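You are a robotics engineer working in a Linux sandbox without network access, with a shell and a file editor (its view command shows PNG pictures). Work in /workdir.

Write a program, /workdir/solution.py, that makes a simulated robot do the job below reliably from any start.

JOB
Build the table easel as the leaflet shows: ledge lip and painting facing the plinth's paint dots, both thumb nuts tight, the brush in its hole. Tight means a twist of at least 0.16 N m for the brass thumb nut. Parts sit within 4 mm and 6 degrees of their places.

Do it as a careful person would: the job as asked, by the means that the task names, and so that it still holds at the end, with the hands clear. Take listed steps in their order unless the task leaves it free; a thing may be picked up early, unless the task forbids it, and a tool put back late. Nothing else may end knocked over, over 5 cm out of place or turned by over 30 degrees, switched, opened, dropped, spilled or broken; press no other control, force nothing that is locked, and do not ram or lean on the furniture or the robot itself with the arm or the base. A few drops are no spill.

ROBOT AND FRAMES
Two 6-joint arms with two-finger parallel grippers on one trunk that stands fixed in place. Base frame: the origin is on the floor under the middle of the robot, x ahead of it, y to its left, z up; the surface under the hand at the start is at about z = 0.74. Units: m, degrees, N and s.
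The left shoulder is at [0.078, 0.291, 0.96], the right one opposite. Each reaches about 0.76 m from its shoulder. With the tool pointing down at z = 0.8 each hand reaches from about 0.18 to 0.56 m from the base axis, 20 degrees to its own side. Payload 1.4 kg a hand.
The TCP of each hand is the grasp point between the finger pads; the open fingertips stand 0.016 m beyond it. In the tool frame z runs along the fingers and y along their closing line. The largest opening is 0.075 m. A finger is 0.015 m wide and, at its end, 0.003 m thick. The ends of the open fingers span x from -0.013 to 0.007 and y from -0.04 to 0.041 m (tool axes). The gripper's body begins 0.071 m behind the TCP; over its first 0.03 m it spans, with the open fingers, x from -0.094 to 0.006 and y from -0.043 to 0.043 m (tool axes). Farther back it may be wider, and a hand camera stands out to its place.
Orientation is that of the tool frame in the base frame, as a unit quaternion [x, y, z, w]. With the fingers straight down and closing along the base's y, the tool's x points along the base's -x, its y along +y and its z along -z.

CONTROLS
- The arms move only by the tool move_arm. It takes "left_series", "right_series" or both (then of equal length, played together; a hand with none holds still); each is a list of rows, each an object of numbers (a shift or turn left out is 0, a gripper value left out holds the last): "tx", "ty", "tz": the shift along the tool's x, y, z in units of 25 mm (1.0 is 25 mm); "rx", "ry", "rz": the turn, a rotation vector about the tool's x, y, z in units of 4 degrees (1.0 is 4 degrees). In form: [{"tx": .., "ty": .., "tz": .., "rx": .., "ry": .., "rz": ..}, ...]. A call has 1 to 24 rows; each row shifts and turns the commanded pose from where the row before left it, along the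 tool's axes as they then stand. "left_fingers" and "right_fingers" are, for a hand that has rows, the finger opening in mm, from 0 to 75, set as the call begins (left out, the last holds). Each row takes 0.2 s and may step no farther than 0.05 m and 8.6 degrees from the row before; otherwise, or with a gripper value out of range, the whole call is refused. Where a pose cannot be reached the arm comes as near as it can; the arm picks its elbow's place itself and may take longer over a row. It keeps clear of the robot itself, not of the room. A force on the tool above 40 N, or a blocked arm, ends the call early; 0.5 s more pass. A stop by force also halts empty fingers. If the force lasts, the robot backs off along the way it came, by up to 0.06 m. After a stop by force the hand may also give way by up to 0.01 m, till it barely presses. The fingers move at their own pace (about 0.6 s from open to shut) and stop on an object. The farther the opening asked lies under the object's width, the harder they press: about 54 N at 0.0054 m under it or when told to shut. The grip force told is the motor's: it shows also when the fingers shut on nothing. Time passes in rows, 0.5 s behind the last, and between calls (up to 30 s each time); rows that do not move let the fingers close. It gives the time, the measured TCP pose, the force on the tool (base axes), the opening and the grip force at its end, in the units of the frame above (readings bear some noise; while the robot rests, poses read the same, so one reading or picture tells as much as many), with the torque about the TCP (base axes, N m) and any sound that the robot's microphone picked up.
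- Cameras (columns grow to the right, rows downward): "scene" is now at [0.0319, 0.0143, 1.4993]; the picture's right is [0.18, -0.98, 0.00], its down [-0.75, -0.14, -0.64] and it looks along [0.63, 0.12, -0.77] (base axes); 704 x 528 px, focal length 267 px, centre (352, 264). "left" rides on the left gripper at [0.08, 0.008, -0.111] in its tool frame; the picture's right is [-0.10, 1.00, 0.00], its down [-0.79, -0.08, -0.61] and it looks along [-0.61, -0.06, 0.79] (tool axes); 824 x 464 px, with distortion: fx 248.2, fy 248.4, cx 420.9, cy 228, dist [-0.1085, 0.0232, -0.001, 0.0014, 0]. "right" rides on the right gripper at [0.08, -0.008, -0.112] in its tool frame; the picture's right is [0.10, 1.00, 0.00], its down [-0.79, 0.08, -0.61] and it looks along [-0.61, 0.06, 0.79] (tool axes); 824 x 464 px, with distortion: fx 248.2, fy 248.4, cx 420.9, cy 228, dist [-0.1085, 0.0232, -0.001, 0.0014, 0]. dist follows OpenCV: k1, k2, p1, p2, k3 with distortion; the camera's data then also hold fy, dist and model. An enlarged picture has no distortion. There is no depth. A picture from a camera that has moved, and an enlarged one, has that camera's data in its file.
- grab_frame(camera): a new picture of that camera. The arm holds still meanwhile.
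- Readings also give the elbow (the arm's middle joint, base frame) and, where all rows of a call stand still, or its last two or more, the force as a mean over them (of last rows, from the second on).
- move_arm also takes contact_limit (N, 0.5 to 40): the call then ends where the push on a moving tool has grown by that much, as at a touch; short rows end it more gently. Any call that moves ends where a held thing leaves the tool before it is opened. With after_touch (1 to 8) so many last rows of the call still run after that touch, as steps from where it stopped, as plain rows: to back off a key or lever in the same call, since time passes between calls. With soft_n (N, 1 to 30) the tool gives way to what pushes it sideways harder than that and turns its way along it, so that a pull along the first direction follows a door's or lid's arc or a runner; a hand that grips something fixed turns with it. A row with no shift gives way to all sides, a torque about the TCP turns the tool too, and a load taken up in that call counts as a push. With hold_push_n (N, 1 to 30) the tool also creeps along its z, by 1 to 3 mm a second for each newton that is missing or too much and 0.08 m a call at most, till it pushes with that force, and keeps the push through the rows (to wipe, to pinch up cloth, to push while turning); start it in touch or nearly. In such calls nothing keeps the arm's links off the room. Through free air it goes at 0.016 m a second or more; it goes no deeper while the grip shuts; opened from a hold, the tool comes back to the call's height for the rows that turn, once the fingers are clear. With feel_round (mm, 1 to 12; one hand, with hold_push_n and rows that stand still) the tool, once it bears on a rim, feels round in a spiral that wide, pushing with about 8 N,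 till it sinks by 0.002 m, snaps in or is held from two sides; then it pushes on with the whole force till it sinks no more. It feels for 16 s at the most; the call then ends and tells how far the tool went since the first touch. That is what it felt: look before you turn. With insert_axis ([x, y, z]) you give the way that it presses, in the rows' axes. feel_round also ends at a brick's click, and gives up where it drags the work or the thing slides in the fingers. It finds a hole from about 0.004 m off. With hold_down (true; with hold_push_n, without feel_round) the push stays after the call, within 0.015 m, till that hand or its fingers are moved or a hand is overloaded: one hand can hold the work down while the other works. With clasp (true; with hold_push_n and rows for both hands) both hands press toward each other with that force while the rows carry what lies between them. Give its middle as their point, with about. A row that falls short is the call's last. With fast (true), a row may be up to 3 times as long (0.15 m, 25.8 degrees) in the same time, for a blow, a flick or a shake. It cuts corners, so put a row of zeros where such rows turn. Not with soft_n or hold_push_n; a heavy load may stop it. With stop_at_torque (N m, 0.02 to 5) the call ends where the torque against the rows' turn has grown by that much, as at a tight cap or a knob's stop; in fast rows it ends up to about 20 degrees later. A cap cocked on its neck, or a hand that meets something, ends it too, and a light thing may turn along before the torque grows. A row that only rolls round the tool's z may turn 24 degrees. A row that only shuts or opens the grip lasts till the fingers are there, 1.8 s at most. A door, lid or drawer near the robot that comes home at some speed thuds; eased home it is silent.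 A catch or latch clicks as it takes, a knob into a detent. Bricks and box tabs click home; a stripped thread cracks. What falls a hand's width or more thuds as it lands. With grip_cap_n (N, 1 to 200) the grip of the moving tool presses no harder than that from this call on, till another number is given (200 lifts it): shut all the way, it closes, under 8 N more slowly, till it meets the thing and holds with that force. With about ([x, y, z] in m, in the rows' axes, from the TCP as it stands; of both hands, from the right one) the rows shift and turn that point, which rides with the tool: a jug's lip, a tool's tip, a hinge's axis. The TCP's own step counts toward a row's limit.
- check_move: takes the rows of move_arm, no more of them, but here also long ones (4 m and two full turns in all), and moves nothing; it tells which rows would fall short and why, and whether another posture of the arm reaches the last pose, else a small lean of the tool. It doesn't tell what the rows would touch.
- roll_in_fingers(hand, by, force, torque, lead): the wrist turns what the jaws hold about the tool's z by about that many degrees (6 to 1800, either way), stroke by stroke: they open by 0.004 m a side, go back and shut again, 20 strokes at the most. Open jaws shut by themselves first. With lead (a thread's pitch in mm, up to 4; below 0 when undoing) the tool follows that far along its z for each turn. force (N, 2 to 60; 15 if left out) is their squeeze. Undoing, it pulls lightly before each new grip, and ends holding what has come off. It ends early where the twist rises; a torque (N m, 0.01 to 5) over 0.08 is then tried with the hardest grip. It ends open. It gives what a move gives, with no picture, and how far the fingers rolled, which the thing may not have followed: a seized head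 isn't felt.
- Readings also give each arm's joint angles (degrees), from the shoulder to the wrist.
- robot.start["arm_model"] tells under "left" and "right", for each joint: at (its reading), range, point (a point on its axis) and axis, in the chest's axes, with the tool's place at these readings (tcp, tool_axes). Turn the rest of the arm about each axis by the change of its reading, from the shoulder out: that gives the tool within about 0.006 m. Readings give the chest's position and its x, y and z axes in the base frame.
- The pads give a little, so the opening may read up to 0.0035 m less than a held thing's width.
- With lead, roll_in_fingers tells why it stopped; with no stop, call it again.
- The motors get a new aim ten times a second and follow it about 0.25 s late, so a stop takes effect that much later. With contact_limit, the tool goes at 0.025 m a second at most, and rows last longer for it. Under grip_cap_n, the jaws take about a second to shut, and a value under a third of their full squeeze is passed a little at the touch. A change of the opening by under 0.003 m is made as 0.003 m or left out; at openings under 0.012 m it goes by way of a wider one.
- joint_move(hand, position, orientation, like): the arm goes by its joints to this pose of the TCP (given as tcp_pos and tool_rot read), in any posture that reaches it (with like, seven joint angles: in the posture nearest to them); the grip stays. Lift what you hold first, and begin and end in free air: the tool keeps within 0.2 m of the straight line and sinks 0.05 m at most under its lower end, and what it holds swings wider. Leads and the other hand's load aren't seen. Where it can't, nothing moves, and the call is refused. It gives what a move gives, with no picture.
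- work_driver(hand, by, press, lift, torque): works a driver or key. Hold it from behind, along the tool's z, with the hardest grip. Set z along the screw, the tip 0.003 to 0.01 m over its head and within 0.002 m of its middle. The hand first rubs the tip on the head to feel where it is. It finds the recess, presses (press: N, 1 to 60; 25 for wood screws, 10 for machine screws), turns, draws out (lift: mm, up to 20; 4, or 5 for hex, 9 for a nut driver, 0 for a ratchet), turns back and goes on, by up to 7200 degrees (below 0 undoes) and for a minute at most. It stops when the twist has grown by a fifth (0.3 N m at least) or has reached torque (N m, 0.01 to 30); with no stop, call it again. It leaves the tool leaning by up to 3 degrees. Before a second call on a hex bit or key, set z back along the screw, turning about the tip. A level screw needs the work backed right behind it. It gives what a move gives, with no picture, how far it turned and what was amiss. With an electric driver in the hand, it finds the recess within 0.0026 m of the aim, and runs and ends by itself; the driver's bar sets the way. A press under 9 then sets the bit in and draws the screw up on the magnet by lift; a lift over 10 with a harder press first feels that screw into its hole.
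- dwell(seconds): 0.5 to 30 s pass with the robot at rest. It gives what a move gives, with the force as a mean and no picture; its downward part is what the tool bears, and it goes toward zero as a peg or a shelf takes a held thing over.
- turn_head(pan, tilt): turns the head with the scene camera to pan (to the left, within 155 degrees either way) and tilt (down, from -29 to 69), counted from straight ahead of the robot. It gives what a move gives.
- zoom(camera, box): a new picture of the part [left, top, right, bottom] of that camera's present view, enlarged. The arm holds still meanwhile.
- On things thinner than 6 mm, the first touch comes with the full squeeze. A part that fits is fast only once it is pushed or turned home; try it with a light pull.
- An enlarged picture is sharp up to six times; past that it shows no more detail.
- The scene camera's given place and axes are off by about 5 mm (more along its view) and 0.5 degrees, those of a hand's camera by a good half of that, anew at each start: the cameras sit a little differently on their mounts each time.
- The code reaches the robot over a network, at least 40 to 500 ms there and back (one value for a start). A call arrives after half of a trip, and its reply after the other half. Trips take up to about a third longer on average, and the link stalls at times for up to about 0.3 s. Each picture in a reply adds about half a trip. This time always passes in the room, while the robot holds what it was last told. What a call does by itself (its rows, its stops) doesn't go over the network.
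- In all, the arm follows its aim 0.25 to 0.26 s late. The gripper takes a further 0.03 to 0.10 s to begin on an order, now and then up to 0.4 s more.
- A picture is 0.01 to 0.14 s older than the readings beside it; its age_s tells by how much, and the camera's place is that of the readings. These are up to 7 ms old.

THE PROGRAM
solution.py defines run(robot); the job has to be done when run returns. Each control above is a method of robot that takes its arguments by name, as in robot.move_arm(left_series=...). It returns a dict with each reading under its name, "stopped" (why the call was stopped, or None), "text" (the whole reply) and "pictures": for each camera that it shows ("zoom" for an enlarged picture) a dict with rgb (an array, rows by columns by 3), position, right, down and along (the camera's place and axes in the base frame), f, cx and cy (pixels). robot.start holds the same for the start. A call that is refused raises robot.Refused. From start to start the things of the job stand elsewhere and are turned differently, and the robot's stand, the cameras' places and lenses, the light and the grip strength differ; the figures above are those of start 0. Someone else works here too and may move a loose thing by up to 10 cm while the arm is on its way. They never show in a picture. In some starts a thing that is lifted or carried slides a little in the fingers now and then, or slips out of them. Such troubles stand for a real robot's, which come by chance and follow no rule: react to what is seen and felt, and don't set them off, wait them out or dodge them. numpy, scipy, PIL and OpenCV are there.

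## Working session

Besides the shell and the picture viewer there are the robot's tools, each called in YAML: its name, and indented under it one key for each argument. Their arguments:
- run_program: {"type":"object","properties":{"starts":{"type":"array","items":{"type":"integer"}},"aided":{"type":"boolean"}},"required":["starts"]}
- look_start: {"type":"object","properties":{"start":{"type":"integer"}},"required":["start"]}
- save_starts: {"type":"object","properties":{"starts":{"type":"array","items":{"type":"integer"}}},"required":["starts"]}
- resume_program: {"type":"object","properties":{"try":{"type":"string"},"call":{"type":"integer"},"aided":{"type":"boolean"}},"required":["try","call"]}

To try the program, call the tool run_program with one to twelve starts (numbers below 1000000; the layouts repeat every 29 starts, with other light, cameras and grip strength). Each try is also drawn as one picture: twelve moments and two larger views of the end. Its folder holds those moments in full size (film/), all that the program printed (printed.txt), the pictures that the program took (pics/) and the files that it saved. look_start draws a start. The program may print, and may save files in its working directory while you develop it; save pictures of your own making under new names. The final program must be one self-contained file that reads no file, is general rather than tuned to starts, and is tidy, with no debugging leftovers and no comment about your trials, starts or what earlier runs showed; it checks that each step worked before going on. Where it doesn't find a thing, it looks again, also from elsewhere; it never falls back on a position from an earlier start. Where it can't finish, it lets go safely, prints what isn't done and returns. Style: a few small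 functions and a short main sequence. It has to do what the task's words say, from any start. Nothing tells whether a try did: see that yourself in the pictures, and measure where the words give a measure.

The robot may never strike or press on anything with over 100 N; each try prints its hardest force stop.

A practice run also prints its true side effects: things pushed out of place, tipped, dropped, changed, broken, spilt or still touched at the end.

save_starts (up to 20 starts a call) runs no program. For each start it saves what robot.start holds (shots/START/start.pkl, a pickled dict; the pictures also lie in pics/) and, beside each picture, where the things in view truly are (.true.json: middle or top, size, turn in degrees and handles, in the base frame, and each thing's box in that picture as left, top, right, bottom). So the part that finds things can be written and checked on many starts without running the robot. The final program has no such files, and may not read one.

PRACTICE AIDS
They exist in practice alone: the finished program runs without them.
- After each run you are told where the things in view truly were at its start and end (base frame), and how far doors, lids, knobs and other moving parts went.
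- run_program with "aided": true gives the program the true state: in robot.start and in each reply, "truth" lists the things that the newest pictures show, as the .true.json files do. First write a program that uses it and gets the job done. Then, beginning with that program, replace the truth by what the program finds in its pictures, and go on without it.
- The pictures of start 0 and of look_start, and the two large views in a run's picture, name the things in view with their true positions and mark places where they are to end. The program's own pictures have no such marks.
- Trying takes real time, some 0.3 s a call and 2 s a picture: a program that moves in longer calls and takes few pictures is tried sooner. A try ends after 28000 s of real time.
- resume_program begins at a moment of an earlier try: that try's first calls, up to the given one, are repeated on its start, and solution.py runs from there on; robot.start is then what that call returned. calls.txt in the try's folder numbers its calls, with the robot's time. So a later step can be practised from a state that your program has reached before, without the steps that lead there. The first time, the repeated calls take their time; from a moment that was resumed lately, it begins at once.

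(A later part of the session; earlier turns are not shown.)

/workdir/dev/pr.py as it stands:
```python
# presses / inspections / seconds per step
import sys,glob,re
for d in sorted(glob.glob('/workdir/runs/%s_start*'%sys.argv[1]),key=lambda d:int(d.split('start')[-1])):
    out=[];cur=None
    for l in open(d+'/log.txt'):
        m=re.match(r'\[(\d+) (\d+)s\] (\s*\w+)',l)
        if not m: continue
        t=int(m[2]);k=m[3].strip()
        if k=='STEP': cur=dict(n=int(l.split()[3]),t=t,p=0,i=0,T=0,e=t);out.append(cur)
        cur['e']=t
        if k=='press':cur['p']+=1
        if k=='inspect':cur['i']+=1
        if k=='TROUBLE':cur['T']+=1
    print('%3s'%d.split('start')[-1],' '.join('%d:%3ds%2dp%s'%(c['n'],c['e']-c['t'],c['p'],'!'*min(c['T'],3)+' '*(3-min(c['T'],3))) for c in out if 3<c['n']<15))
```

run_program:
  starts: [69,70,72,73,74,75,76,77,88,89,94,100]

```text
start 69: the program ran to its end; ended at 1562 s after 767 calls; force stops 0; side effects: none; picture: runs/039_start69/film.png
truly, at the start (base frame, m): easel upright middle [0.275, -0.108, 0.764], turned -89.0 degrees; square spacer middle [0.367, 0.046, 0.752], turned -20.0 degrees; easel upright middle [0.335, -0.108, 0.764], turned -89.0 degrees; square spacer middle [0.405, -0.125, 0.76], turned -90.0 degrees; easel ledge middle [0.259, 0.495, 0.766], turned -90.0 degrees; painted canvas middle [0.486, 0.495, 0.798], turned -90.0 degrees; grooved clamp bar middle [0.33, 0.534, 0.764], turned 86.0 degrees; top rail middle [0.41, 0.495, 0.761], turned -90.0 degrees; chubby brush middle [0.475, -0.165, 0.815], turned -90.0 degrees; brass thumb nut middle [0.63, -0.062, 0.747], turned -105.0 degrees; brass thumb nut middle [0.557, -0.13, 0.747], turned -151.0 degrees; easel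 plinth middle [0.375, 0.195, 0.753], turned -90.0 degrees; ledge board middle [0.355, 0.495, 0.751], turned -90.0 degrees; upright board middle [0.355, -0.105, 0.755], turned -90.0 degrees; easel leaflet middle [0.645, 0.252, 0.873], turned -89.0 degrees
truly, at the end (base frame, m): easel upright middle [0.4, 0.28, 0.849], turned -2.0 degrees; square spacer middle [0.4, 0.28, 0.778], turned 180.0 degrees; easel upright middle [0.4, 0.11, 0.849], turned -1.0 degrees; square spacer middle [0.4, 0.11, 0.778], turned 0.0 degrees; easel ledge middle [0.389, 0.195, 0.8], turned -90.0 degrees; painted canvas middle [0.4, 0.195, 0.848], turned -90.0 degrees; grooved clamp bar middle [0.4, 0.195, 0.901], turned 90.0 degrees; top rail middle [0.399, 0.195, 0.931], turned -90.0 degrees; chubby brush middle [0.331, 0.11, 0.813], turned -15.0 degrees; brass thumb nut middle [0.4, 0.11, 0.943], turned 155.0 degrees; brass thumb nut middle [0.4, 0.28, 0.943], turned 19.0 degrees; ledge board middle [0.355, 0.495, 0.751], turned -90.0 degrees
The easel is built.
0 troubles

start 70: the program ran to its end; ended at 1394 s after 767 calls; force stops 0; side effects: none; picture: runs/039_start70/film.png
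truly, at the start (base frame, m): easel upright middle [0.323, -0.213, 0.764], turned -46.0 degrees; square spacer middle [0.556, -0.317, 0.76], turned 84.0 degrees; easel upright middle [0.383, -0.216, 0.764], turned -46.0 degrees; square spacer middle [0.423, -0.252, 0.76], turned -150.0 degrees; easel ledge middle [0.298, 0.388, 0.766], turned -89.0 degrees; painted canvas middle [0.525, 0.394, 0.798], turned -89.0 degrees; grooved clamp bar middle [0.379, 0.39, 0.764], turned -89.0 degrees; top rail middle [0.449, 0.392, 0.761], turned -89.0 degrees; chubby brush middle [0.52, -0.279, 0.815], turned -92.0 degrees; brass thumb nut middle [0.249, -0.197, 0.755], turned 131.0 degrees; brass thumb nut middle [0.612, -0.208, 0.747], turned -39.0 degrees; easel plinth middle [0.425, 0.095, 0.753], turned -90.0 degrees; ledge board middle [0.394, 0.391, 0.751], turned -89.0 degrees; upright board middle [0.403, -0.214, 0.755], turned -92.0 degrees; easel leaflet middle [0.709, 0.112, 0.873], turned -82.0 degrees
truly, at the end (base frame, m): easel upright middle [0.373, 0.01, 0.849], turned -2.0 degrees; easel upright middle [0.373, 0.181, 0.849], turned -1.0 degrees; easel ledge middle [0.362, 0.096, 0.8], turned -90.0 degrees; painted canvas middle [0.373, 0.096, 0.848], turned -90.0 degrees; grooved clamp bar middle [0.373, 0.095, 0.901], turned 90.0 degrees; top rail middle [0.374, 0.096, 0.931], turned -90.0 degrees; chubby brush middle [0.302, 0.011, 0.813], turned -71.0 degrees; brass thumb nut middle [0.373, 0.181, 0.943], turned 157.0 degrees; brass thumb nut middle [0.373, 0.01, 0.943], turned 175.0 degrees; upright board middle [0.401, -0.212, 0.755], turned -92.0 degrees; ledge board middle [0.394, 0.391, 0.751], turned -89.0 degrees
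The easel is built.
1 troubles

start 72: the program ran to its end; ended at 1454 s after 800 calls; force stops 0; side effects: none; picture: runs/039_start72/film.png
truly, at the start (base frame, m): easel upright middle [0.325, -0.258, 0.764], turned -149.0 degrees; square spacer middle [0.269, -0.046, 0.752], turned 50.0 degrees; easel upright middle [0.385, -0.258, 0.764], turned -149.0 degrees; square spacer middle [0.429, -0.306, 0.76], turned -80.0 degrees; easel ledge middle [0.322, 0.37, 0.766], turned 77.0 degrees; painted canvas middle [0.536, 0.345, 0.798], turned -90.0 degrees; grooved clamp bar middle [0.414, 0.315, 0.764], turned -90.0 degrees; top rail middle [0.46, 0.345, 0.761], turned -90.0 degrees; chubby brush middle [0.525, -0.315, 0.815], turned -90.0 degrees; brass thumb nut middle [0.281, 0.01, 0.747], turned 70.0 degrees; brass thumb nut middle [0.563, -0.285, 0.755], turned 127.0 degrees; easel plinth middle [0.425, 0.045, 0.753], turned -90.0 degrees; ledge board middle [0.405, 0.345, 0.751], turned -90.0 degrees; upright board middle [0.405, -0.255, 0.755], turned -90.0 degrees
truly, at the end (base frame, m): easel upright middle [0.371, 0.131, 0.849], turned -1.0 degrees; easel upright middle [0.373, -0.039, 0.849], turned 89.0 degrees; easel ledge middle [0.361, 0.046, 0.8], turned -90.0 degrees; painted canvas middle [0.372, 0.046, 0.848], turned -89.0 degrees; grooved clamp bar middle [0.372, 0.046, 0.901], turned 90.0 degrees; top rail middle [0.373, 0.046, 0.931], turned -89.0 degrees; chubby brush middle [0.303, -0.039, 0.813], turned 93.0 degrees; brass thumb nut middle [0.371, 0.131, 0.943], turned 146.0 degrees; brass thumb nut middle [0.373, -0.039, 0.943], turned -80.0 degrees; upright board middle [0.405, -0.255, 0.755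], turned -90.0 degrees; ledge board middle [0.405, 0.345, 0.751], turned -90.0 degrees
The easel is built.
0 troubles

start 73: the program ran to its end; ended at 1298 s after 737 calls; force stops 0; side effects: none; picture: runs/039_start73/film.png
truly, at the start (base frame, m): easel upright middle [0.375, -0.258, 0.764], turned -80.0 degrees; square spacer middle [0.336, -0.154, 0.76], turned -88.0 degrees; easel upright middle [0.435, -0.258, 0.764], turned -80.0 degrees; square spacer middle [0.491, -0.312, 0.76], turned -105.0 degrees; easel ledge middle [0.355, 0.344, 0.766], turned -93.0 degrees; painted canvas middle [0.582, 0.331, 0.798], turned -93.0 degrees; grooved clamp bar middle [0.436, 0.369, 0.764], turned -103.0 degrees; top rail middle [0.506, 0.335, 0.761], turned -93.0 degrees; chubby brush middle [0.575, -0.315, 0.815], turned -90.0 degrees; brass thumb nut middle [0.48, -0.109, 0.747], turned 41.0 degrees; brass thumb nut middle [0.661, -0.29, 0.747], turned 60.0 degrees; easel plinth middle [0.475, 0.045, 0.753], turned -90.0 degrees; ledge board middle [0.451, 0.338, 0.751], turned -93.0 degrees; upright board middle [0.455, -0.255, 0.755], turned -90.0 degrees
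truly, at the end (base frame, m): easel upright middle [0.378, -0.042, 0.849], turned -2.0 degrees; easel upright middle [0.378, 0.128, 0.849], turned -2.0 degrees; square spacer middle [0.377, -0.042, 0.778], turned 180.0 degrees; easel ledge middle [0.367, 0.044, 0.8], turned -90.0 degrees; painted canvas middle [0.378, 0.044, 0.848], turned -90.0 degrees; grooved clamp bar middle [0.377, 0.043, 0.901], turned 90.0 degrees; top rail middle [0.377, 0.043, 0.931], turned -90.0 degrees; chubby brush middle [0.308, -0.042, 0.813], turned 62.0 degrees; brass thumb nut middle [0.378, -0.042, 0.943], turned 79.0 degrees; brass thumb nut middle [0.378, 0.128, 0.943], turned 34.0 degrees; upright board middle [0.456, -0.255, 0.755], turned -90.0 degrees; ledge board middle [0.447, 0.34, 0.751], turned -94.0 degrees
The easel is built.
1 troubles

start 74: the program ran to its end; ended at 1410 s after 748 calls; force stops 0; side effects: none; picture: runs/039_start74/film.png
truly, at the start (base frame, m): easel upright middle [0.375, -0.258, 0.764], turned -69.0 degrees; square spacer middle [0.512, -0.113, 0.757], turned -94.0 degrees; easel upright middle [0.435, -0.258, 0.764], turned -69.0 degrees; square spacer middle [0.483, -0.229, 0.76], turned 79.0 degrees; easel ledge middle [0.351, 0.381, 0.766], turned -101.0 degrees; painted canvas middle [0.573, 0.336, 0.798], turned -101.0 degrees; grooved clamp bar middle [0.43, 0.365, 0.764], turned -101.0 degrees; top rail middle [0.499, 0.351, 0.761], turned -101.0 degrees; chubby brush middle [0.575, -0.315, 0.815], turned -90.0 degrees; brass thumb nut middle [0.317, -0.133, 0.755], turned 70.0 degrees; brass thumb nut middle [0.651, -0.248, 0.747], turned 149.0 degrees; upright board middle [0.455, -0.255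, 0.755], turned -90.0 degrees; easel plinth middle [0.475, 0.045, 0.753], turned -90.0 degrees; ledge board middle [0.445, 0.362, 0.751], turned -101.0 degrees
truly, at the end (base frame, m): easel upright middle [0.374, 0.131, 0.849], turned 0.0 degrees; square spacer middle [0.375, -0.038, 0.778], turned -180.0 degrees; easel upright middle [0.375, -0.039, 0.849], turned -1.0 degrees; easel ledge middle [0.364, 0.046, 0.8], turned -90.0 degrees; painted canvas middle [0.375, 0.046, 0.848], turned -90.0 degrees; grooved clamp bar middle [0.375, 0.046, 0.901], turned 90.0 degrees; top rail middle [0.375, 0.046, 0.931], turned 91.0 degrees; chubby brush middle [0.305, -0.039, 0.813], turned 77.0 degrees; brass thumb nut middle [0.374, 0.131, 0.943], turned -98.0 degrees; brass thumb nut middle [0.375, -0.039, 0.943], turned -13.0 degrees; upright board middle [0.455, -0.255, 0.755], turned -90.0 degrees; ledge board middle [0.445, 0.362, 0.751], turned -101.0 degrees
The easel is built.
0 troubles

start 75: the program ran to its end; ended at 1527 s after 803 calls; force stops 0; side effects: none; picture: runs/039_start75/film.png
truly, at the start (base frame, m): easel upright middle [0.275, -0.308, 0.764], turned -52.0 degrees; square spacer middle [0.494, -0.124, 0.752], turned 53.0 degrees; easel upright middle [0.335, -0.308, 0.764], turned -52.0 degrees; square spacer middle [0.39, -0.277, 0.76], turned 98.0 degrees; easel ledge middle [0.253, 0.33, 0.766], turned -101.0 degrees; painted canvas middle [0.476, 0.287, 0.798], turned -101.0 degrees; grooved clamp bar middle [0.333, 0.315, 0.764], turned -101.0 degrees; top rail middle [0.401, 0.302, 0.761], turned -101.0 degrees; chubby brush middle [0.475, -0.365, 0.815], turned -90.0 degrees; brass thumb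 nut middle [0.231, -0.299, 0.755], turned -178.0 degrees; brass thumb nut middle [0.574, -0.314, 0.747], turned -37.0 degrees; upright board middle [0.355, -0.305, 0.755], turned -90.0 degrees; ledge board middle [0.347, 0.312, 0.751], turned -101.0 degrees; easel plinth middle [0.375, -0.005, 0.753], turned -90.0 degrees
truly, at the end (base frame, m): easel upright middle [0.4, -0.09, 0.849], turned -1.0 degrees; square spacer middle [0.4, 0.08, 0.778], turned 0.0 degrees; easel upright middle [0.4, 0.08, 0.849], turned -2.0 degrees; easel ledge middle [0.389, -0.004, 0.8], turned -90.0 degrees; painted canvas middle [0.4, -0.001, 0.851], turned -90.0 degrees; grooved clamp bar middle [0.4, -0.005, 0.904], turned -90.0 degrees; top rail middle [0.399, -0.005, 0.931], turned 90.0 degrees; chubby brush middle [0.329, -0.09, 0.813], turned 105.0 degrees; brass thumb nut middle [0.4, 0.08, 0.943], turned -131.0 degrees; brass thumb nut middle [0.4, -0.09, 0.943], turned -160.0 degrees; upright board middle [0.355, -0.305, 0.755], turned -90.0 degrees; ledge board middle [0.347, 0.312, 0.751], turned -101.0 degrees
The easel is built.
1 troubles

start 76: the program ran to its end; ended at 1756 s after 1000 calls; force stops 0; side effects: none; picture: runs/039_start76/film.png
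truly, at the start (base frame, m): easel upright middle [0.275, -0.208, 0.764], turned -93.0 degrees; square spacer middle [0.348, -0.063, 0.756], turned -112.0 degrees; easel upright middle [0.335, -0.214, 0.764], turned -93.0 degrees; square spacer middle [0.387, -0.213, 0.76], turned 9.0 degrees; easel ledge middle [0.258, 0.384, 0.766], turned 98.0 degrees; painted canvas middle [0.486, 0.395, 0.798], turned -90.0 degrees; grooved clamp bar middle [0.34, 0.395, 0.764], turned -90.0 degrees; top rail middle [0.41, 0.395, 0.761], turned -90.0 degrees; chubby brush middle [0.469, -0.284, 0.815], turned -95.0 degrees; brass thumb nut middle [0.218, -0.022, 0.747], turned 80.0 degrees; brass thumb nut middle [0.572, -0.214, 0.747], turned 56.0 degrees; easel plinth middle [0.375, 0.095, 0.753], turned -90.0 degrees; upright board middle [0.355, -0.213, 0.755], turned -95.0 degrees; ledge board middle [0.355, 0.395, 0.751], turned -90.0 degrees; easel leaflet middle [0.694, 0.101, 0.873], turned -94.0 degrees
truly, at the end (base frame, m): easel upright middle [0.4, 0.18, 0.849], turned -1.0 degrees; easel upright middle [0.4, 0.01, 0.849], turned -2.0 degrees; easel ledge middle [0.389, 0.095, 0.8], turned -90.0 degrees; painted canvas middle [0.4, 0.094, 0.848], turned -90.0 degrees; grooved clamp bar middle [0.4, 0.095, 0.901], turned 90.0 degrees; top rail middle [0.4, 0.095, 0.931], turned 90.0 degrees; chubby brush middle [0.33, 0.01, 0.813], turned 88.0 degrees; brass thumb nut middle [0.4, 0.18, 0.943], turned -20.0 degrees; brass thumb nut middle [0.4, 0.009, 0.943], turned -156.0 degrees; ledge board middle [0.355, 0.395, 0.751], turned -90.0 degrees; upright board middle [0.356, -0.213, 0.755], turned -95.0 degrees
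The easel is built.
5 troubles

start 77: the program ran to its end; ended at 1492 s after 800 calls; force stops 0; side effects: none; picture: runs/039_start77/film.png
truly, at the start (base frame, m): easel upright middle [0.275, -0.258, 0.764], turned -113.0 degrees; square spacer middle [0.189, 0.117, 0.752], turned 76.0 degrees; easel upright middle [0.335, -0.258, 0.764], turned -113.0 degrees; square spacer middle [0.405, -0.275, 0.76], turned -90.0 degrees; easel ledge middle [0.257, 0.37, 0.766], turned -94.0 degrees; painted canvas middle [0.483, 0.354, 0.798], turned -94.0 degrees; grooved clamp bar middle [0.337, 0.364, 0.764], turned -94.0 degrees; top rail middle [0.407, 0.359, 0.761], turned -94.0 degrees; chubby brush middle [0.475, -0.315, 0.815], turned -90.0 degrees; brass thumb nut middle [0.524, -0.356, 0.749], turned -57.0 degrees; brass thumb nut middle [0.571, -0.29, 0.747], turned 21.0 degrees; easel plinth middle [0.375, 0.045, 0.753], turned -90.0 degrees; ledge board middle [0.352, 0.363, 0.751], turned -94.0 degrees; upright board middle [0.355, -0.255, 0.755], turned -90.0 degrees; easel leaflet middle [0.664, 0.035, 0.873], turned -87.0 degrees
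truly, at the end (base frame, m): easel upright middle [0.4, 0.129, 0.849], turned -2.0 degrees; square spacer middle [0.4, 0.129, 0.778], turned 179.0 degrees; easel upright middle [0.398, -0.041, 0.849], turned -3.0 degrees; easel ledge middle [0.388, 0.045, 0.8], turned -91.0 degrees; painted canvas middle [0.399, 0.045, 0.848], turned -91.0 degrees; grooved clamp bar middle [0.399, 0.044, 0.901], turned 89.0 degrees; top rail middle [0.399, 0.044, 0.931], turned 90.0 degrees; chubby brush middle [0.327, -0.04, 0.813], turned 44.0 degrees; brass thumb nut middle [0.398, -0.041, 0.943], turned -176.0 degrees; brass thumb nut middle [0.4, 0.129, 0.943], turned -146.0 degrees; upright board middle [0.355, -0.255, 0.755], turned -90.0 degrees; ledge board middle [0.352, 0.363, 0.751], turned -94.0 degrees
The easel is built.
0 troubles

start 88: the program ran to its end; ended at 1492 s after 770 calls; force stops 0; side effects: none; picture: runs/039_start88/film.png
truly, at the start (base frame, m): easel upright middle [0.375, -0.308, 0.764], turned -89.0 degrees; square spacer middle [0.353, -0.036, 0.752], turned 79.0 degrees; easel upright middle [0.435, -0.308, 0.764], turned -89.0 degrees; square spacer middle [0.505, -0.325, 0.76], turned -90.0 degrees; easel ledge middle [0.349, 0.312, 0.766], turned -93.0 degrees; painted canvas middle [0.575, 0.3, 0.798], turned -93.0 degrees; grooved clamp bar middle [0.43, 0.308, 0.764], turned -93.0 degrees; top rail middle [0.499, 0.304, 0.761], turned -93.0 degrees; chubby brush middle [0.575, -0.365, 0.815], turned -90.0 degrees; brass thumb nut middle [0.455, -0.151, 0.747], turned 18.0 degrees; brass thumb nut middle [0.662, -0.326, 0.747], turned 98.0 degrees; easel plinth middle [0.475, -0.005, 0.753], turned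 -90.0 degrees; ledge board middle [0.445, 0.307, 0.751], turned -93.0 degrees; upright board middle [0.455, -0.305, 0.755], turned -90.0 degrees
truly, at the end (base frame, m): easel upright middle [0.384, 0.082, 0.849], turned -3.0 degrees; square spacer middle [0.384, 0.082, 0.778], turned 89.0 degrees; easel upright middle [0.381, -0.088, 0.849], turned -2.0 degrees; easel ledge middle [0.372, -0.003, 0.8], turned -91.0 degrees; painted canvas middle [0.383, -0.004, 0.848], turned -91.0 degrees; grooved clamp bar middle [0.383, -0.003, 0.901], turned 89.0 degrees; top rail middle [0.382, -0.003, 0.931], turned -90.0 degrees; chubby brush middle [0.311, -0.087, 0.813], turned 61.0 degrees; brass thumb nut middle [0.381, -0.088, 0.943], turned -15.0 degrees; brass thumb nut middle [0.384, 0.082, 0.943], turned 33.0 degrees; upright board middle [0.455, -0.305, 0.755], turned -90.0 degrees
The easel is built.
2 troubles

start 89: the program ran to its end; ended at 1404 s after 788 calls; force stops 0; side effects: none; picture: runs/039_start89/film.png
truly, at the start (base frame, m): easel upright middle [0.332, -0.239, 0.764], turned -111.0 degrees; square spacer middle [0.256, -0.261, 0.76], turned 0.0 degrees; easel upright middle [0.392, -0.234, 0.764], turned -111.0 degrees; square spacer middle [0.435, -0.259, 0.76], turned -177.0 degrees; easel ledge middle [0.306, 0.421, 0.766], turned -93.0 degrees; painted canvas middle [0.533, 0.41, 0.798], turned -93.0 degrees; grooved clamp bar middle [0.387, 0.417, 0.764], turned -93.0 degrees; top rail middle [0.457, 0.414, 0.761], turned -93.0 degrees; chubby brush middle [0.537, -0.278, 0.815], turned -85.0 degrees; brass thumb nut middle [0.764, -0.216, 0.747], turned -43.0 degrees; brass thumb nut middle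 [0.529, -0.198, 0.755], turned -85.0 degrees; easel plinth middle [0.425, 0.095, 0.753], turned -90.0 degrees; upright board middle [0.412, -0.229, 0.755], turned -85.0 degrees; ledge board middle [0.402, 0.417, 0.751], turned -93.0 degrees
truly, at the end (base frame, m): easel upright middle [0.368, 0.182, 0.849], turned -1.0 degrees; square spacer middle [0.369, 0.182, 0.778], turned 0.0 degrees; easel upright middle [0.369, 0.013, 0.849], turned 89.0 degrees; easel ledge middle [0.358, 0.097, 0.8], turned -90.0 degrees; painted canvas middle [0.369, 0.097, 0.848], turned -90.0 degrees; grooved clamp bar middle [0.369, 0.097, 0.901], turned 90.0 degrees; top rail middle [0.368, 0.097, 0.931], turned 90.0 degrees; chubby brush middle [0.299, 0.012, 0.813], turned 79.0 degrees; brass thumb nut middle [0.368, 0.182, 0.943], turned -108.0 degrees; brass thumb nut middle [0.369, 0.013, 0.943], turned 75.0 degrees; ledge board middle [0.402, 0.417, 0.751], turned -93.0 degrees; upright board middle [0.412, -0.229, 0.755], turned -85.0 degrees
The easel is built.
2 troubles

start 94: the program ran to its end; ended at 1519 s after 812 calls; force stops 0; side effects: none; picture: runs/039_start94/film.png
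truly, at the start (base frame, m): easel upright middle [0.425, -0.208, 0.764], turned -105.0 degrees; square spacer middle [0.339, -0.014, 0.752], turned 54.0 degrees; easel upright middle [0.485, -0.208, 0.764], turned -105.0 degrees; square spacer middle [0.55, -0.19, 0.76], turned 132.0 degrees; easel ledge middle [0.4, 0.444, 0.766], turned -102.0 degrees; painted canvas middle [0.634, 0.378, 0.798], turned -92.0 degrees; grooved clamp bar middle [0.488, 0.383, 0.764], turned -92.0 degrees; top rail middle [0.558, 0.38, 0.761], turned -92.0 degrees; chubby brush middle [0.625, -0.265, 0.815], turned -90.0 degrees; brass thumb nut middle [0.506, -0.066, 0.749], turned 67.0 degrees; brass thumb nut middle [0.674, -0.283, 0.749], turned -78.0 degrees; easel plinth middle [0.525, 0.095, 0.753], turned -90.0 degrees; ledge board middle [0.503, 0.382, 0.751], turned -92.0 degrees; upright board middle [0.505, -0.205, 0.755], turned -90.0 degrees
truly, at the end (base frame, m): easel upright middle [0.377, 0.01, 0.849], turned -2.0 degrees; square spacer middle [0.377, 0.18, 0.778], turned 180.0 degrees; easel upright middle [0.377, 0.18, 0.849], turned -2.0 degrees; easel ledge middle [0.366, 0.095, 0.8], turned -90.0 degrees; painted canvas middle [0.377, 0.095, 0.848], turned -91.0 degrees; grooved clamp bar middle [0.377, 0.095, 0.901], turned 90.0 degrees; top rail middle [0.377, 0.095, 0.931], turned 90.0 degrees; chubby brush middle [0.307, 0.011, 0.813], turned 49.0 degrees; brass thumb nut middle [0.377, 0.01, 0.943], turned -164.0 degrees; brass thumb nut middle [0.377, 0.18, 0.943], turned -165.0 degrees; ledge board middle [0.504, 0.413, 0.751], turned -107.0 degrees
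The easel is built.
2 troubles

start 100: the program ran to its end; ended at 1728 s after 882 calls; force stops 0; side effects: none; picture: runs/039_start100/film.png
truly, at the start (base frame, m): easel upright middle [0.425, -0.258, 0.764], turned -128.0 degrees; square spacer middle [0.547, -0.116, 0.758], turned -101.0 degrees; easel upright middle [0.485, -0.258, 0.764], turned -128.0 degrees; square spacer middle [0.537, -0.292, 0.76], turned -161.0 degrees; easel ledge middle [0.398, 0.353, 0.766], turned -94.0 degrees; painted canvas middle [0.625, 0.336, 0.798], turned -94.0 degrees; grooved clamp bar middle [0.482, 0.331, 0.764], turned 76.0 degrees; top rail middle [0.549, 0.342, 0.761], turned -94.0 degrees; chubby brush middle [0.625, -0.315, 0.815], turned -90.0 degrees; brass thumb nut middle [0.662, -0.144, 0.755], turned -52.0 degrees; brass thumb nut middle [0.642, -0.225, 0.755], turned 158.0 degrees; easel plinth middle [0.525, 0.045, 0.753], turned -90.0 degrees; ledge board middle [0.494, 0.346, 0.751], turned -94.0 degrees; upright board middle [0.505, -0.255, 0.755], turned -90.0 degrees
truly, at the end (base frame, m): easel upright middle [0.381, 0.128, 0.849], turned -1.0 degrees; easel upright middle [0.381, -0.041, 0.849], turned -2.0 degrees; square spacer middle [0.381, 0.129, 0.778], turned -180.0 degrees; easel ledge middle [0.37, 0.043, 0.8], turned -90.0 degrees; painted canvas middle [0.381, 0.042, 0.848], turned -90.0 degrees; grooved clamp bar middle [0.381, 0.044, 0.901], turned -90.0 degrees; top rail middle [0.381, 0.043, 0.931], turned 90.0 degrees; brass thumb nut middle [0.381, 0.128, 0.943], turned 135.0 degrees; brass thumb nut middle [0.381, -0.041, 0.943], turned -40.0 degrees; upright board middle [0.51, -0.253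, 0.755], turned -89.0 degrees; ledge board middle [0.496, 0.375, 0.751], turned -107.0 degrees
Stopped: the brush was not found. Not done: brush, moving the hands away
11 troubles
```

```bash
cd /workdir; python3 dev/pr.py 039; grep -H "TROUBLE\|REPLY" runs/039_*/log.txt | grep -v "torque grew" | cut -c6-220; awk '/STEP 9/,/STEP 11/' runs/039_start75/log.txt | cut -c1-150 | grep -v "obs plinth\|obs upright" | head -70
```

```text
 69 4: 50s 2p    5:102s 3p    6:116s 9p    7: 68s 6p    8:100s11p    9: 60s 1p    10: 83s 4p    11: 59s 3p    12:353s 1p    13:342s 1p    14: 68s 2p   
 70 4: 38s 2p    5: 58s 2p    6:118s13p!   7: 81s 9p    8: 66s 8p    9: 57s 2p    10: 53s 3p    11: 46s 3p    12:330s 1p    13:330s 2p    14: 53s 3p   
 72 4: 52s 2p    5: 54s 2p    6:114s13p    7: 71s 7p    8: 72s 9p    9: 48s 1p    10: 61s 3p    11: 51s 2p    12:324s 1p    13:307s 1p    14: 63s 3p   
 73 4: 43s 2p    5: 63s 2p    6: 82s 9p    7: 59s 6p    8: 49s 6p    9: 50s 2p    10: 67s 3p!   11: 51s 2p    12:306s 2p    13:309s 1p    14: 60s 3p   
 74 4: 45s 2p    5: 62s 2p    6: 87s10p    7: 83s11p    8: 68s 5p    9: 46s 1p    10: 62s 5p    11: 60s 2p    12:316s 1p    13:351s 4p    14: 64s 2p   
 75 4: 48s 2p    5: 56s 2p    6: 74s 9p    7: 71s 6p    8: 64s 5p    9: 54s 2p    10:251s31p!   11: 61s 2p    12:317s 2p    13:311s 1p    14: 63s 2p   
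 76 4: 45s 2p    5:154s 2p!!  6: 82s12p    7: 66s 6p    8:112s12p    9: 51s 1p    10: 53s 3p    11: 54s 2p    12:569s15p!!! 13:376s 1p    14: 53s 3p   
 77 4: 61s 3p    5: 58s 2p    6:125s 9p    7: 78s10p    8:114s10p    9: 58s 1p    10: 55s 3p    11: 55s 2p    12:346s 1p    13:321s 2p    14: 63s 3p   
 88 4: 50s 2p    5: 57s 2p    6:113s10p    7: 64s 9p    8: 83s12p    9: 70s 2p!   10: 59s 3p    11: 52s 2p    12:327s 1p!   13:333s 1p    14: 68s 2p   
 89 4: 61s 4p    5: 55s 2p    6: 68s 6p    7: 58s 7p    8: 65s 9p    9: 76s 1p    10: 62s 3p    11: 49s 2p    12:338s 1p!   13:352s 2p!   14: 56s 3p   
 94 4: 44s 2p    5: 67s 2p    6: 73s 9p    7: 67s 6p    8: 53s 3p    9: 86s 1p!   10: 60s 3p    11: 61s 2p    12:386s 3p    13:363s 1p!   14: 63s 2p   
100 4: 55s 2p    5: 54s 2p    6: 95s 7p!   7: 65s 6p    8: 82s 9p    9:102s 1p    10: 68s 3p    11: 62s 2p    12:335s 2p    13:328s 2p    14:309s 0p!!!
039_start100/log.txt:[166 297s] TROUBLE the spacer was not where it had been ['run', 'attempt', 'fit', 'pick']
039_start100/log.txt:[732 1432s] TROUBLE the brush was not where it had been ['attempt', 'fit', 'pick', 'pick']
039_start100/log.txt:[744 1455s] TROUBLE the brush was not gripped ['run', 'attempt', 'fit', 'pick']
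039_start100/log.txt:[751 1460s] TROUBLE the brush was not where it had been ['run', 'attempt', 'fit', 'pick']
039_start100/log.txt:[764 1487s] TROUBLE the brush was not gripped ['attempt', 'fit', 'pick', 'pick']
039_start100/log.txt:[792 1539s]    REPLY move_arm None {'right hand out of reach, approached as far as the arm can': 'row 2 (row 2: the arm would meet the other arm; short by 0.004 m and 1.0 degrees)'} [('right', [
039_start100/log.txt:[793 1540s]    REPLY move_arm None {'right hand out of reach, approached as far as the arm can': 'row 2 (row 2: the arm would meet the other arm; short by 0.013 m and 1.0 degrees)'} [('right', [
039_start100/log.txt:[794 1541s]    REPLY move_arm None {'right hand out of reach, approached as far as the arm can': 'row 1 (row 1: the arm would meet the other arm; short by 0.011 m and 1.0 degrees)'} [('right', [
039_start100/log.txt:[795 1542s]    REPLY move_arm None {'right hand out of reach, approached as far as the arm can': 'row 1 (row 1: the arm would meet the other arm; short by 0.011 m and 1.0 degrees)'} [('right', [
039_start100/log.txt:[796 1543s]    REPLY move_arm None {'right hand out of reach, approached as far as the arm can': 'row 1 (row 1: the arm would meet the other arm; short by 0.013 m and 1.0 degrees)'} [('right', [
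039_start100/log.txt:[797 1544s]    REPLY move_arm None {'right hand out of reach, approached as far as the arm can': 'row 1 (row 1: the arm would meet the other arm; short by 0.011 m and 1.0 degrees)'} [('right', [
039_start100/log.txt:[800 1546s]    REPLY move_arm None {'right hand out of reach, approached as far as the arm can': 'row 1 (row 1: the arm would meet the other arm; short by 0.006 m and 1.0 degrees)'} [('right', [
039_start100/log.txt:[800 1546s] TROUBLE the right arm is out of reach, approached as far as the arm can ['line', 'follow', '_t', 'trace', 'send', 'call']
039_start100/log.txt:[803 1549s]    REPLY move_arm None {'right hand out of reach, approached as far as the arm can': 'row 1 (row 1: the arm would meet the other arm; short by 0.008 m and 0.0 degrees)', 'heard': 'th
039_start100/log.txt:[803 1549s] TROUBLE the right arm is out of reach, approached as far as the arm can ['withdraw', 'follow', '_t', 'trace', 'send', 'call']
039_start100/log.txt:[817 1577s] TROUBLE the brush is not on its seat ['attempt', 'fit', 'insert', 'confirm']
039_start100/log.txt:[849 1650s] TROUBLE the brush was not found ['run', 'attempt', 'fit', 'next_part', 'locate']
039_start100/log.txt:[881 1723s] TROUBLE the brush was not found ['run', 'attempt', 'fit', 'next_part', 'locate']
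039_start100/log.txt:[881 1723s] TROUBLE the brush was not found ['<module>', 'run', 'main', 'run', 'attempt']
039_start70/log.txt:[158 264s]    REPLY move_arm None {'right hand out of reach, approached as far as the arm can': "row 18 (row 18: the arm would meet the robot's body; short by 0.017 m and 2.0 degrees)"} [('right'
039_start70/log.txt:[158 264s] TROUBLE the right arm is out of reach, approached as far as the arm can ['travel', 'follow', '_t', 'trace', 'send', 'call']
039_start73/log.txt:[335 531s]    REPLY move_arm None {'right hand out of reach, approached as far as the arm can': "row 13 (row 13: the arm would meet the robot's body; short by 0.015 m and 4.0 degrees)"} [('right'
039_start73/log.txt:[335 531s] TROUBLE the right arm is out of reach, approached as far as the arm can ['travel', 'follow', '_t', 'trace', 'send', 'call']
039_start74/log.txt:[285 498s]    REPLY move_arm None {'heard': 'thud'} [('left', [44.9, 29.9, 0.0, 84.7, 53.6, 82.4, -46.6], [-0.4, -0.6, -0.1])]
039_start75/log.txt:[375 642s] TROUBLE the clamp bar does not go in ['run', 'attempt', 'fit', 'insert', 'enter']
039_start76/log.txt:[149 250s] TROUBLE out of reach of the right arm ['fit', 'insert', 'enter', 'line_up', 'line', 'joints']
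039_start76/log.txt:[150 253s] TROUBLE there is no room to set the upright down ['run', 'attempt', 'recover', 'set_down']
039_start76/log.txt:[467 767s] TROUBLE the nut was not where it had been ['attempt', 'fasten', 'fit', 'pick']
039_start76/log.txt:[485 796s] TROUBLE the nut was not where it had been ['attempt', 'fasten', 'fit', 'pick']
039_start76/log.txt:[607 967s] TROUBLE the nut does not go in ['attempt', 'fasten', 'fit', 'insert', 'enter']
039_start76/log.txt:[960 1693s]    REPLY move_arm None {'left hand out of reach, approached as far as the arm can': 'row 7 (row 7: joint 4 at its end (1 is at the shoulder); short by 0.005 m and 0.0 degrees)'} [('le
039_start88/log.txt:[327 599s]    REPLY move_arm stopped in row 6 (left hand): the held thing left the tool; the commanded pose is now the  {} [('left', [-7.8, 64.2, 0.0, 37.3, 77.3, 52.0, -87.0], [1.4, 1.1, 0.5])]
039_start88/log.txt:[327 599s] TROUBLE the left arm stopped in row 6 (left hand): the held thing left the tool; the commanded pose is now the measured one ['line', 'follow', '_t', 'trace', 'send', 'call']
039_start88/log.txt:[442 768s] TROUBLE the nut was not where it had been ['attempt', 'fasten', 'fit', 'pick']
039_start89/log.txt:[430 668s]    REPLY move_arm stopped in row 8 (right hand): the held thing left the tool; the commanded pose is now the {} [('right', [12.2, 46.8, 0.0, 78.3, 39.5, 93.5, 14.2], [-0.4, -0.5, -3.1]
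039_start89/log.txt:[430 668s] TROUBLE the right arm stopped in row 8 (right hand): the held thing left the tool; the commanded pose is now the measured one ['line', 'follow', '_t', 'trace', 'send', 'call']
039_start89/log.txt:[596 1011s] TROUBLE the nut was out of reach ['fasten', 'fit', 'pick', 'make_room', 'fetch']
039_start94/log.txt:[302 512s]    REPLY move_arm stopped in row 5 (left hand): the held thing left the tool; the commanded pose is now the  {} [('left', [4.4, 61.3, 0.0, 53.9, 41.9, 146.1, 66.9], [-0.9, 0.2, -1.8])]
039_start94/log.txt:[302 512s] TROUBLE the left arm stopped in row 5 (left hand): the held thing left the tool; the commanded pose is now the measured one ['line', 'follow', '_t', 'trace', 'send', 'call']
039_start94/log.txt:[630 1136s] TROUBLE the nut was not where it had been ['fasten', 'fit', 'pick', 'pick']
[262 460s] STEP 9 fit ['canvas'] cpu 65
[262 460s]   choose canvas [471.3 284.4 798.3] 0.0 0.2 left tilt 20 skew 0
[266 472s]   obs canvas left v109 OK 0.85 [1.7 2.5 -1.0 0.5 -0.8 0.4] -> [471.6 285.9 797.4]
[268 474s]   obs canvas left v110 OK 0.87 [1.3 -0.9 0.1 0.3 -0.6 -0.1] -> [471.5 285.7 797.2]
[269 476s]   settle 0 [0.4 -0.2 0.4] [-0.3 0.0 0.1] droop [1.0 -0.7 1.2 0.0 0.0 0.0]
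[272 479s]   obs canvas left v111 OK 0.97 [0.1 -0.7 -0.9 0.0 -0.3 0.1] -> [470.3 285.4 829.0]
[272 479s] PICKED canvas left w 11.0 [0.1 3.2 38.2]
[276 491s]   obs canvas left v113 OK 1.00 [-0.1 0.3 0.3 0.1 0.4 0.1] -> [400.0 -6.4 874.6]
[277 495s]   watch right True [138.6 -134.3 1028.8]
[279 495s]   obs ledge right v114 OK 0.66 [0.1 2.6 -2.1 -0.0 1.4 -0.2] -> [398.9 -5.1 797.7]
[279 495s]   obs ledge scene v115 OK 0.77 [-1.0 -1.6 -0.8 -0.2 -0.5 0.4] -> [397.8 -6.4 797.1]
[279 495s]   obs canvas right v114 OK 0.70 [0.7 1.8 -0.1 1.0 -0.8 0.3] -> [400.3 -5.2 874.6]
[279 495s]   obs canvas scene v115 OK 0.74 [-1.3 -0.8 0.6 -0.0 0.0 0.1] -> [399.7 -5.9 874.4]
[279 495s]   inspect canvas 2 [1.9 1.6 26.4] [0.8 -0.3 0.4]
[281 499s]   settle 1 [-0.1 0.3 -0.2] [-0.1 0.2 -0.1] droop [0.6 -1.1 1.7 -0.1 0.0 -0.1]
[283 499s]   obs ledge right v116 OK 0.61 [0.9 0.8 -0.5 -0.1 0.2 -0.3] -> [398.1 -6.6 796.7]
[283 499s]   obs ledge scene v117 OK 0.76 [-0.2 -0.2 0.3 0.0 -0.6 0.2] -> [397.9 -6.7 796.7]
[283 499s]   obs canvas right v116 OK 0.80 [-0.8 0.8 0.5 0.0 0.4 -0.0] -> [397.8 -5.9 860.6]
[283 499s]   obs canvas scene v117 FAIL 0.75 [-1.2 -0.2 -1.9 -0.0 1.5 0.1] -> [397.8 -5.9 860.6]
[283 499s]   obs canvas right v116 OK 0.77 [-0.3 0.3 0.5 -0.1 0.4 0.0] -> [397.8 -5.5 861.1]
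[283 499s]   obs canvas scene v117 OK 0.86 [-1.0 -0.6 -1.8 -0.1 1.7 -0.2] -> [397.2 -6.1 858.9]
[283 499s]   inspect canvas 2 [-2.3 0.6 10.9] [0.1 1.7 0.2]
[285 504s]   settle 2 [0.0 -0.6 -1.1] [0.2 0.1 0.0] droop [0.9 -1.5 4.3 -0.4 -0.4 -0.1]
[287 504s]   obs ledge right v118 OK 0.60 [1.5 -0.1 2.3 0.2 0.1 -0.1] -> [398.0 -7.1 796.8]
[287 504s]   obs ledge scene v119 OK 0.74 [-0.3 0.2 0.3 0.0 -0.6 0.2] -> [397.7 -7.0 796.9]
[287 504s]   obs canvas right v118 OK 0.59 [-0.2 -0.2 -1.4 -0.0 -0.1 -0.1] -> [397.9 -7.1 859.0]
[287 504s]   obs canvas scene v119 OK 0.79 [0.6 0.9 0.4 -0.1 0.7 -0.2] -> [398.4 -6.4 859.2]
[287 504s]   inspect canvas 2 [0.0 0.5 11.2] [0.1 0.5 -0.2]
[288 508s]   press [-2] {} -> [-1.5 1.7 1.5] [0.2 0.2 -0.0] [3.1, -2.9, 5.2]
[290 508s]   obs ledge right v120 OK 0.56 [1.4 0.1 2.4 0.2 -0.0 -0.1] -> [397.9 -7.1 797.2]
[290 508s]   obs ledge scene v121 OK 0.74 [-0.7 0.2 0.0 0.1 -0.1 0.1] -> [397.4 -7.1 797.2]
[290 508s]   obs canvas right v120 OK 0.76 [2.4 0.0 4.8 0.3 -0.7 -0.1] -> [397.3 -5.9 850.8]
[290 508s]   obs canvas scene v121 OK 0.92 [-0.1 1.1 0.2 0.5 -0.7 0.0] -> [397.4 -5.0 850.3]
[290 508s]   inspect canvas 2 [-0.2 2.5 2.3] [0.5 0.0 0.1]
[291 510s]   press [-2.0 0.0 0.0] {} -> [-0.2 2.5 2.3] [0.5 0.0 0.1] [2.0, -1.7, 4.4]
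[297 514s]   obs canvas left v122 OK 1.00 [1.9 0.6 0.8 1.0 0.7 0.2] -> [398.3 -7.0 847.9]
[297 514s]   obs canvas right v123 OK 0.73 [1.9 1.2 5.6 2.9 -2.5 -0.0] -> [398.8 -6.9 850.1]
[297 514s]   obs canvas scene v124 OK 0.87 [-0.4 1.3 0.4 0.0 0.2 0.0] -> [399.1 -6.2 850.1]
[297 514s]   inspect canvas 3 [1.3 2.4 2.2] [2.7 -0.8 -0.1]
[297 514s] SEATED canvas [25.6 0.0 84.1] [0.6 0.0 2.1 2.7 -0.8 -0.1]
[297 514s] STEP 10 fit ['clamp bar'] cpu 71
[297 514s]   choose clamp bar [329.8 313.7 763.3] 0.0 0.3 left tilt 20 skew 0
[302 528s]   obs clamp bar left v125 OK 0.85 [0.2 1.2 2.2 0.1 -0.0 0.1] -> [329.6 314.6 765.1]
[304 530s]   obs clamp bar left v126 OK 0.86 [0.2 0.4 -0.4 0.2 -0.0 -0.1] -> [329.7 314.7 764.9]
[307 536s]   settle 2 [-0.5 0.9 0.3] [-0.1 -0.1 0.1] droop [1.1 -1.8 1.7 -0.0 -0.1 -0.1]
[310 540s]   obs clamp bar left v127 OK 0.82 [-0.2 -0.3 0.3 -0.1 -0.2 -0.1] -> [328.2 313.9 800.8]
[310 540s] PICKED clamp bar left w 31.2 [0.1 -1.5 8.7]
[314 548s]   obs clamp bar left v129 OK 0.86 [0.0 0.0 -0.0 0.0 0.1 0.0] -> [400.3 -8.2 972.4]
[315 553s]   watch right True [203.7 -162.8 1127.4]
[318 553s]   obs clamp bar left v130 OK 0.83 [0.0 0.0 0.1 0.0 -0.0 0.0] -> [400.3 -8.2 972.4]
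[318 553s]   obs clamp bar right v131 OK 0.84 [1.4 -1.0 -1.0 0.0 0.4 0.0] -> [400.4 -8.7 972.5]
[318 553s]   obs clamp bar scene v132 OK 0.90 [0.4 0.5 0.4 -0.3 0.0 0.2] -> [400.9 -8.3 972.6]
[318 553s]   inspect clamp bar 3 [2.3 -2.2 71.6] [-0.0 -0.1 0.0]
[319 557s]   settle 1 [0.4 0.0 -2.0] [0.6 0.4 -0.2] droop [0.0 -1.1 3.6 -0.3 -0.4 0.0]
[323 564s]   settle 3 [-0.3 0.1 -1.9] [-0.1 -0.1 -0.1] droop [0.2 -2.3 6.2 -0.4 -0.6 -0.1]
[326 564s]   obs clamp bar left v133 OK 0.76 [0.1 0.3 0.3 0.3 -0.2 -0.1] -> [397.7 -6.0 936.8]
[326 564s]   obs clamp bar right v134 OK 0.81 [0.6 -0.4 -1.4 0.3 0.2 -0.1] -> [397.7 -6.1 936.7]
[326 564s]   obs clamp bar scene v135 OK 0.86 [-0.1 0.7 -0.6 -0.1 0.1 0.2] -> [397.6 -5.9 936.4]
[326 564s]   inspect clamp bar 3 [-0.8 0.5 35.4] [-0.2 -0.1 0.2]
[327 568s]   press [23] {} -> [0.2 -0.4 24.2] [-0.1 0.2 0.1] [1.8, -0.9, 0.0]
[330 568s]   obs clamp bar left v136 OK 0.74 [-0.0 0.1 -0.1 -0.4 -0.1 0.0] -> [398.6 -6.5 925.2]
[330 568s]   obs clamp bar right v137 OK 0.75 [0.2 -0.8 -0.4 0.2 0.6 -0.3] -> [398.5 -6.6 925.2]
[330 568s]   obs clamp bar scene v138 OK 0.83 [0.3 0.2 -0.4 -0.1 0.2 0.2] -> [398.6 -6.5 925.2]
[330 568s]   inspect clamp bar 3 [0.3 -0.1 24.2] [0.2 0.1 0.2]
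[333 568s]   obs canvas left v139 FAIL 0.00 [0.0 0.0 0.0 -0.0 -0.0 -0.0] -> [398.1 -6.1 848.0]
[333 568s]   obs canvas right v140 OK 0.89 [-0.1 -0.1 2.7 3.2 0.1 -0.2] -> [398.5 -6.4 848.5]
[333 568s]   obs canvas scene v141 OK 0.85 [0.2 0.9 0.5 -0.3 0.2 0.1] -> [399.1 -5.5 848.4]
[333 568s]   obs clamp bar left v139 OK 0.72 [-0.1 0.0 -0.1 -0.1 -0.1 0.0] -> [398.6 -6.5 925.1]
[333 568s]   obs clamp bar right v140 OK 0.73 [0.2 -0.8 -0.3 0.2 0.6 -0.3] -> [398.6 -6.5 925.2]
[333 568s]   obs clamp bar scene v141 OK 0.81 [0.1 0.1 -0.4 -0.0 0.1 0.2] -> [398.7 -6.5 925.0]
```

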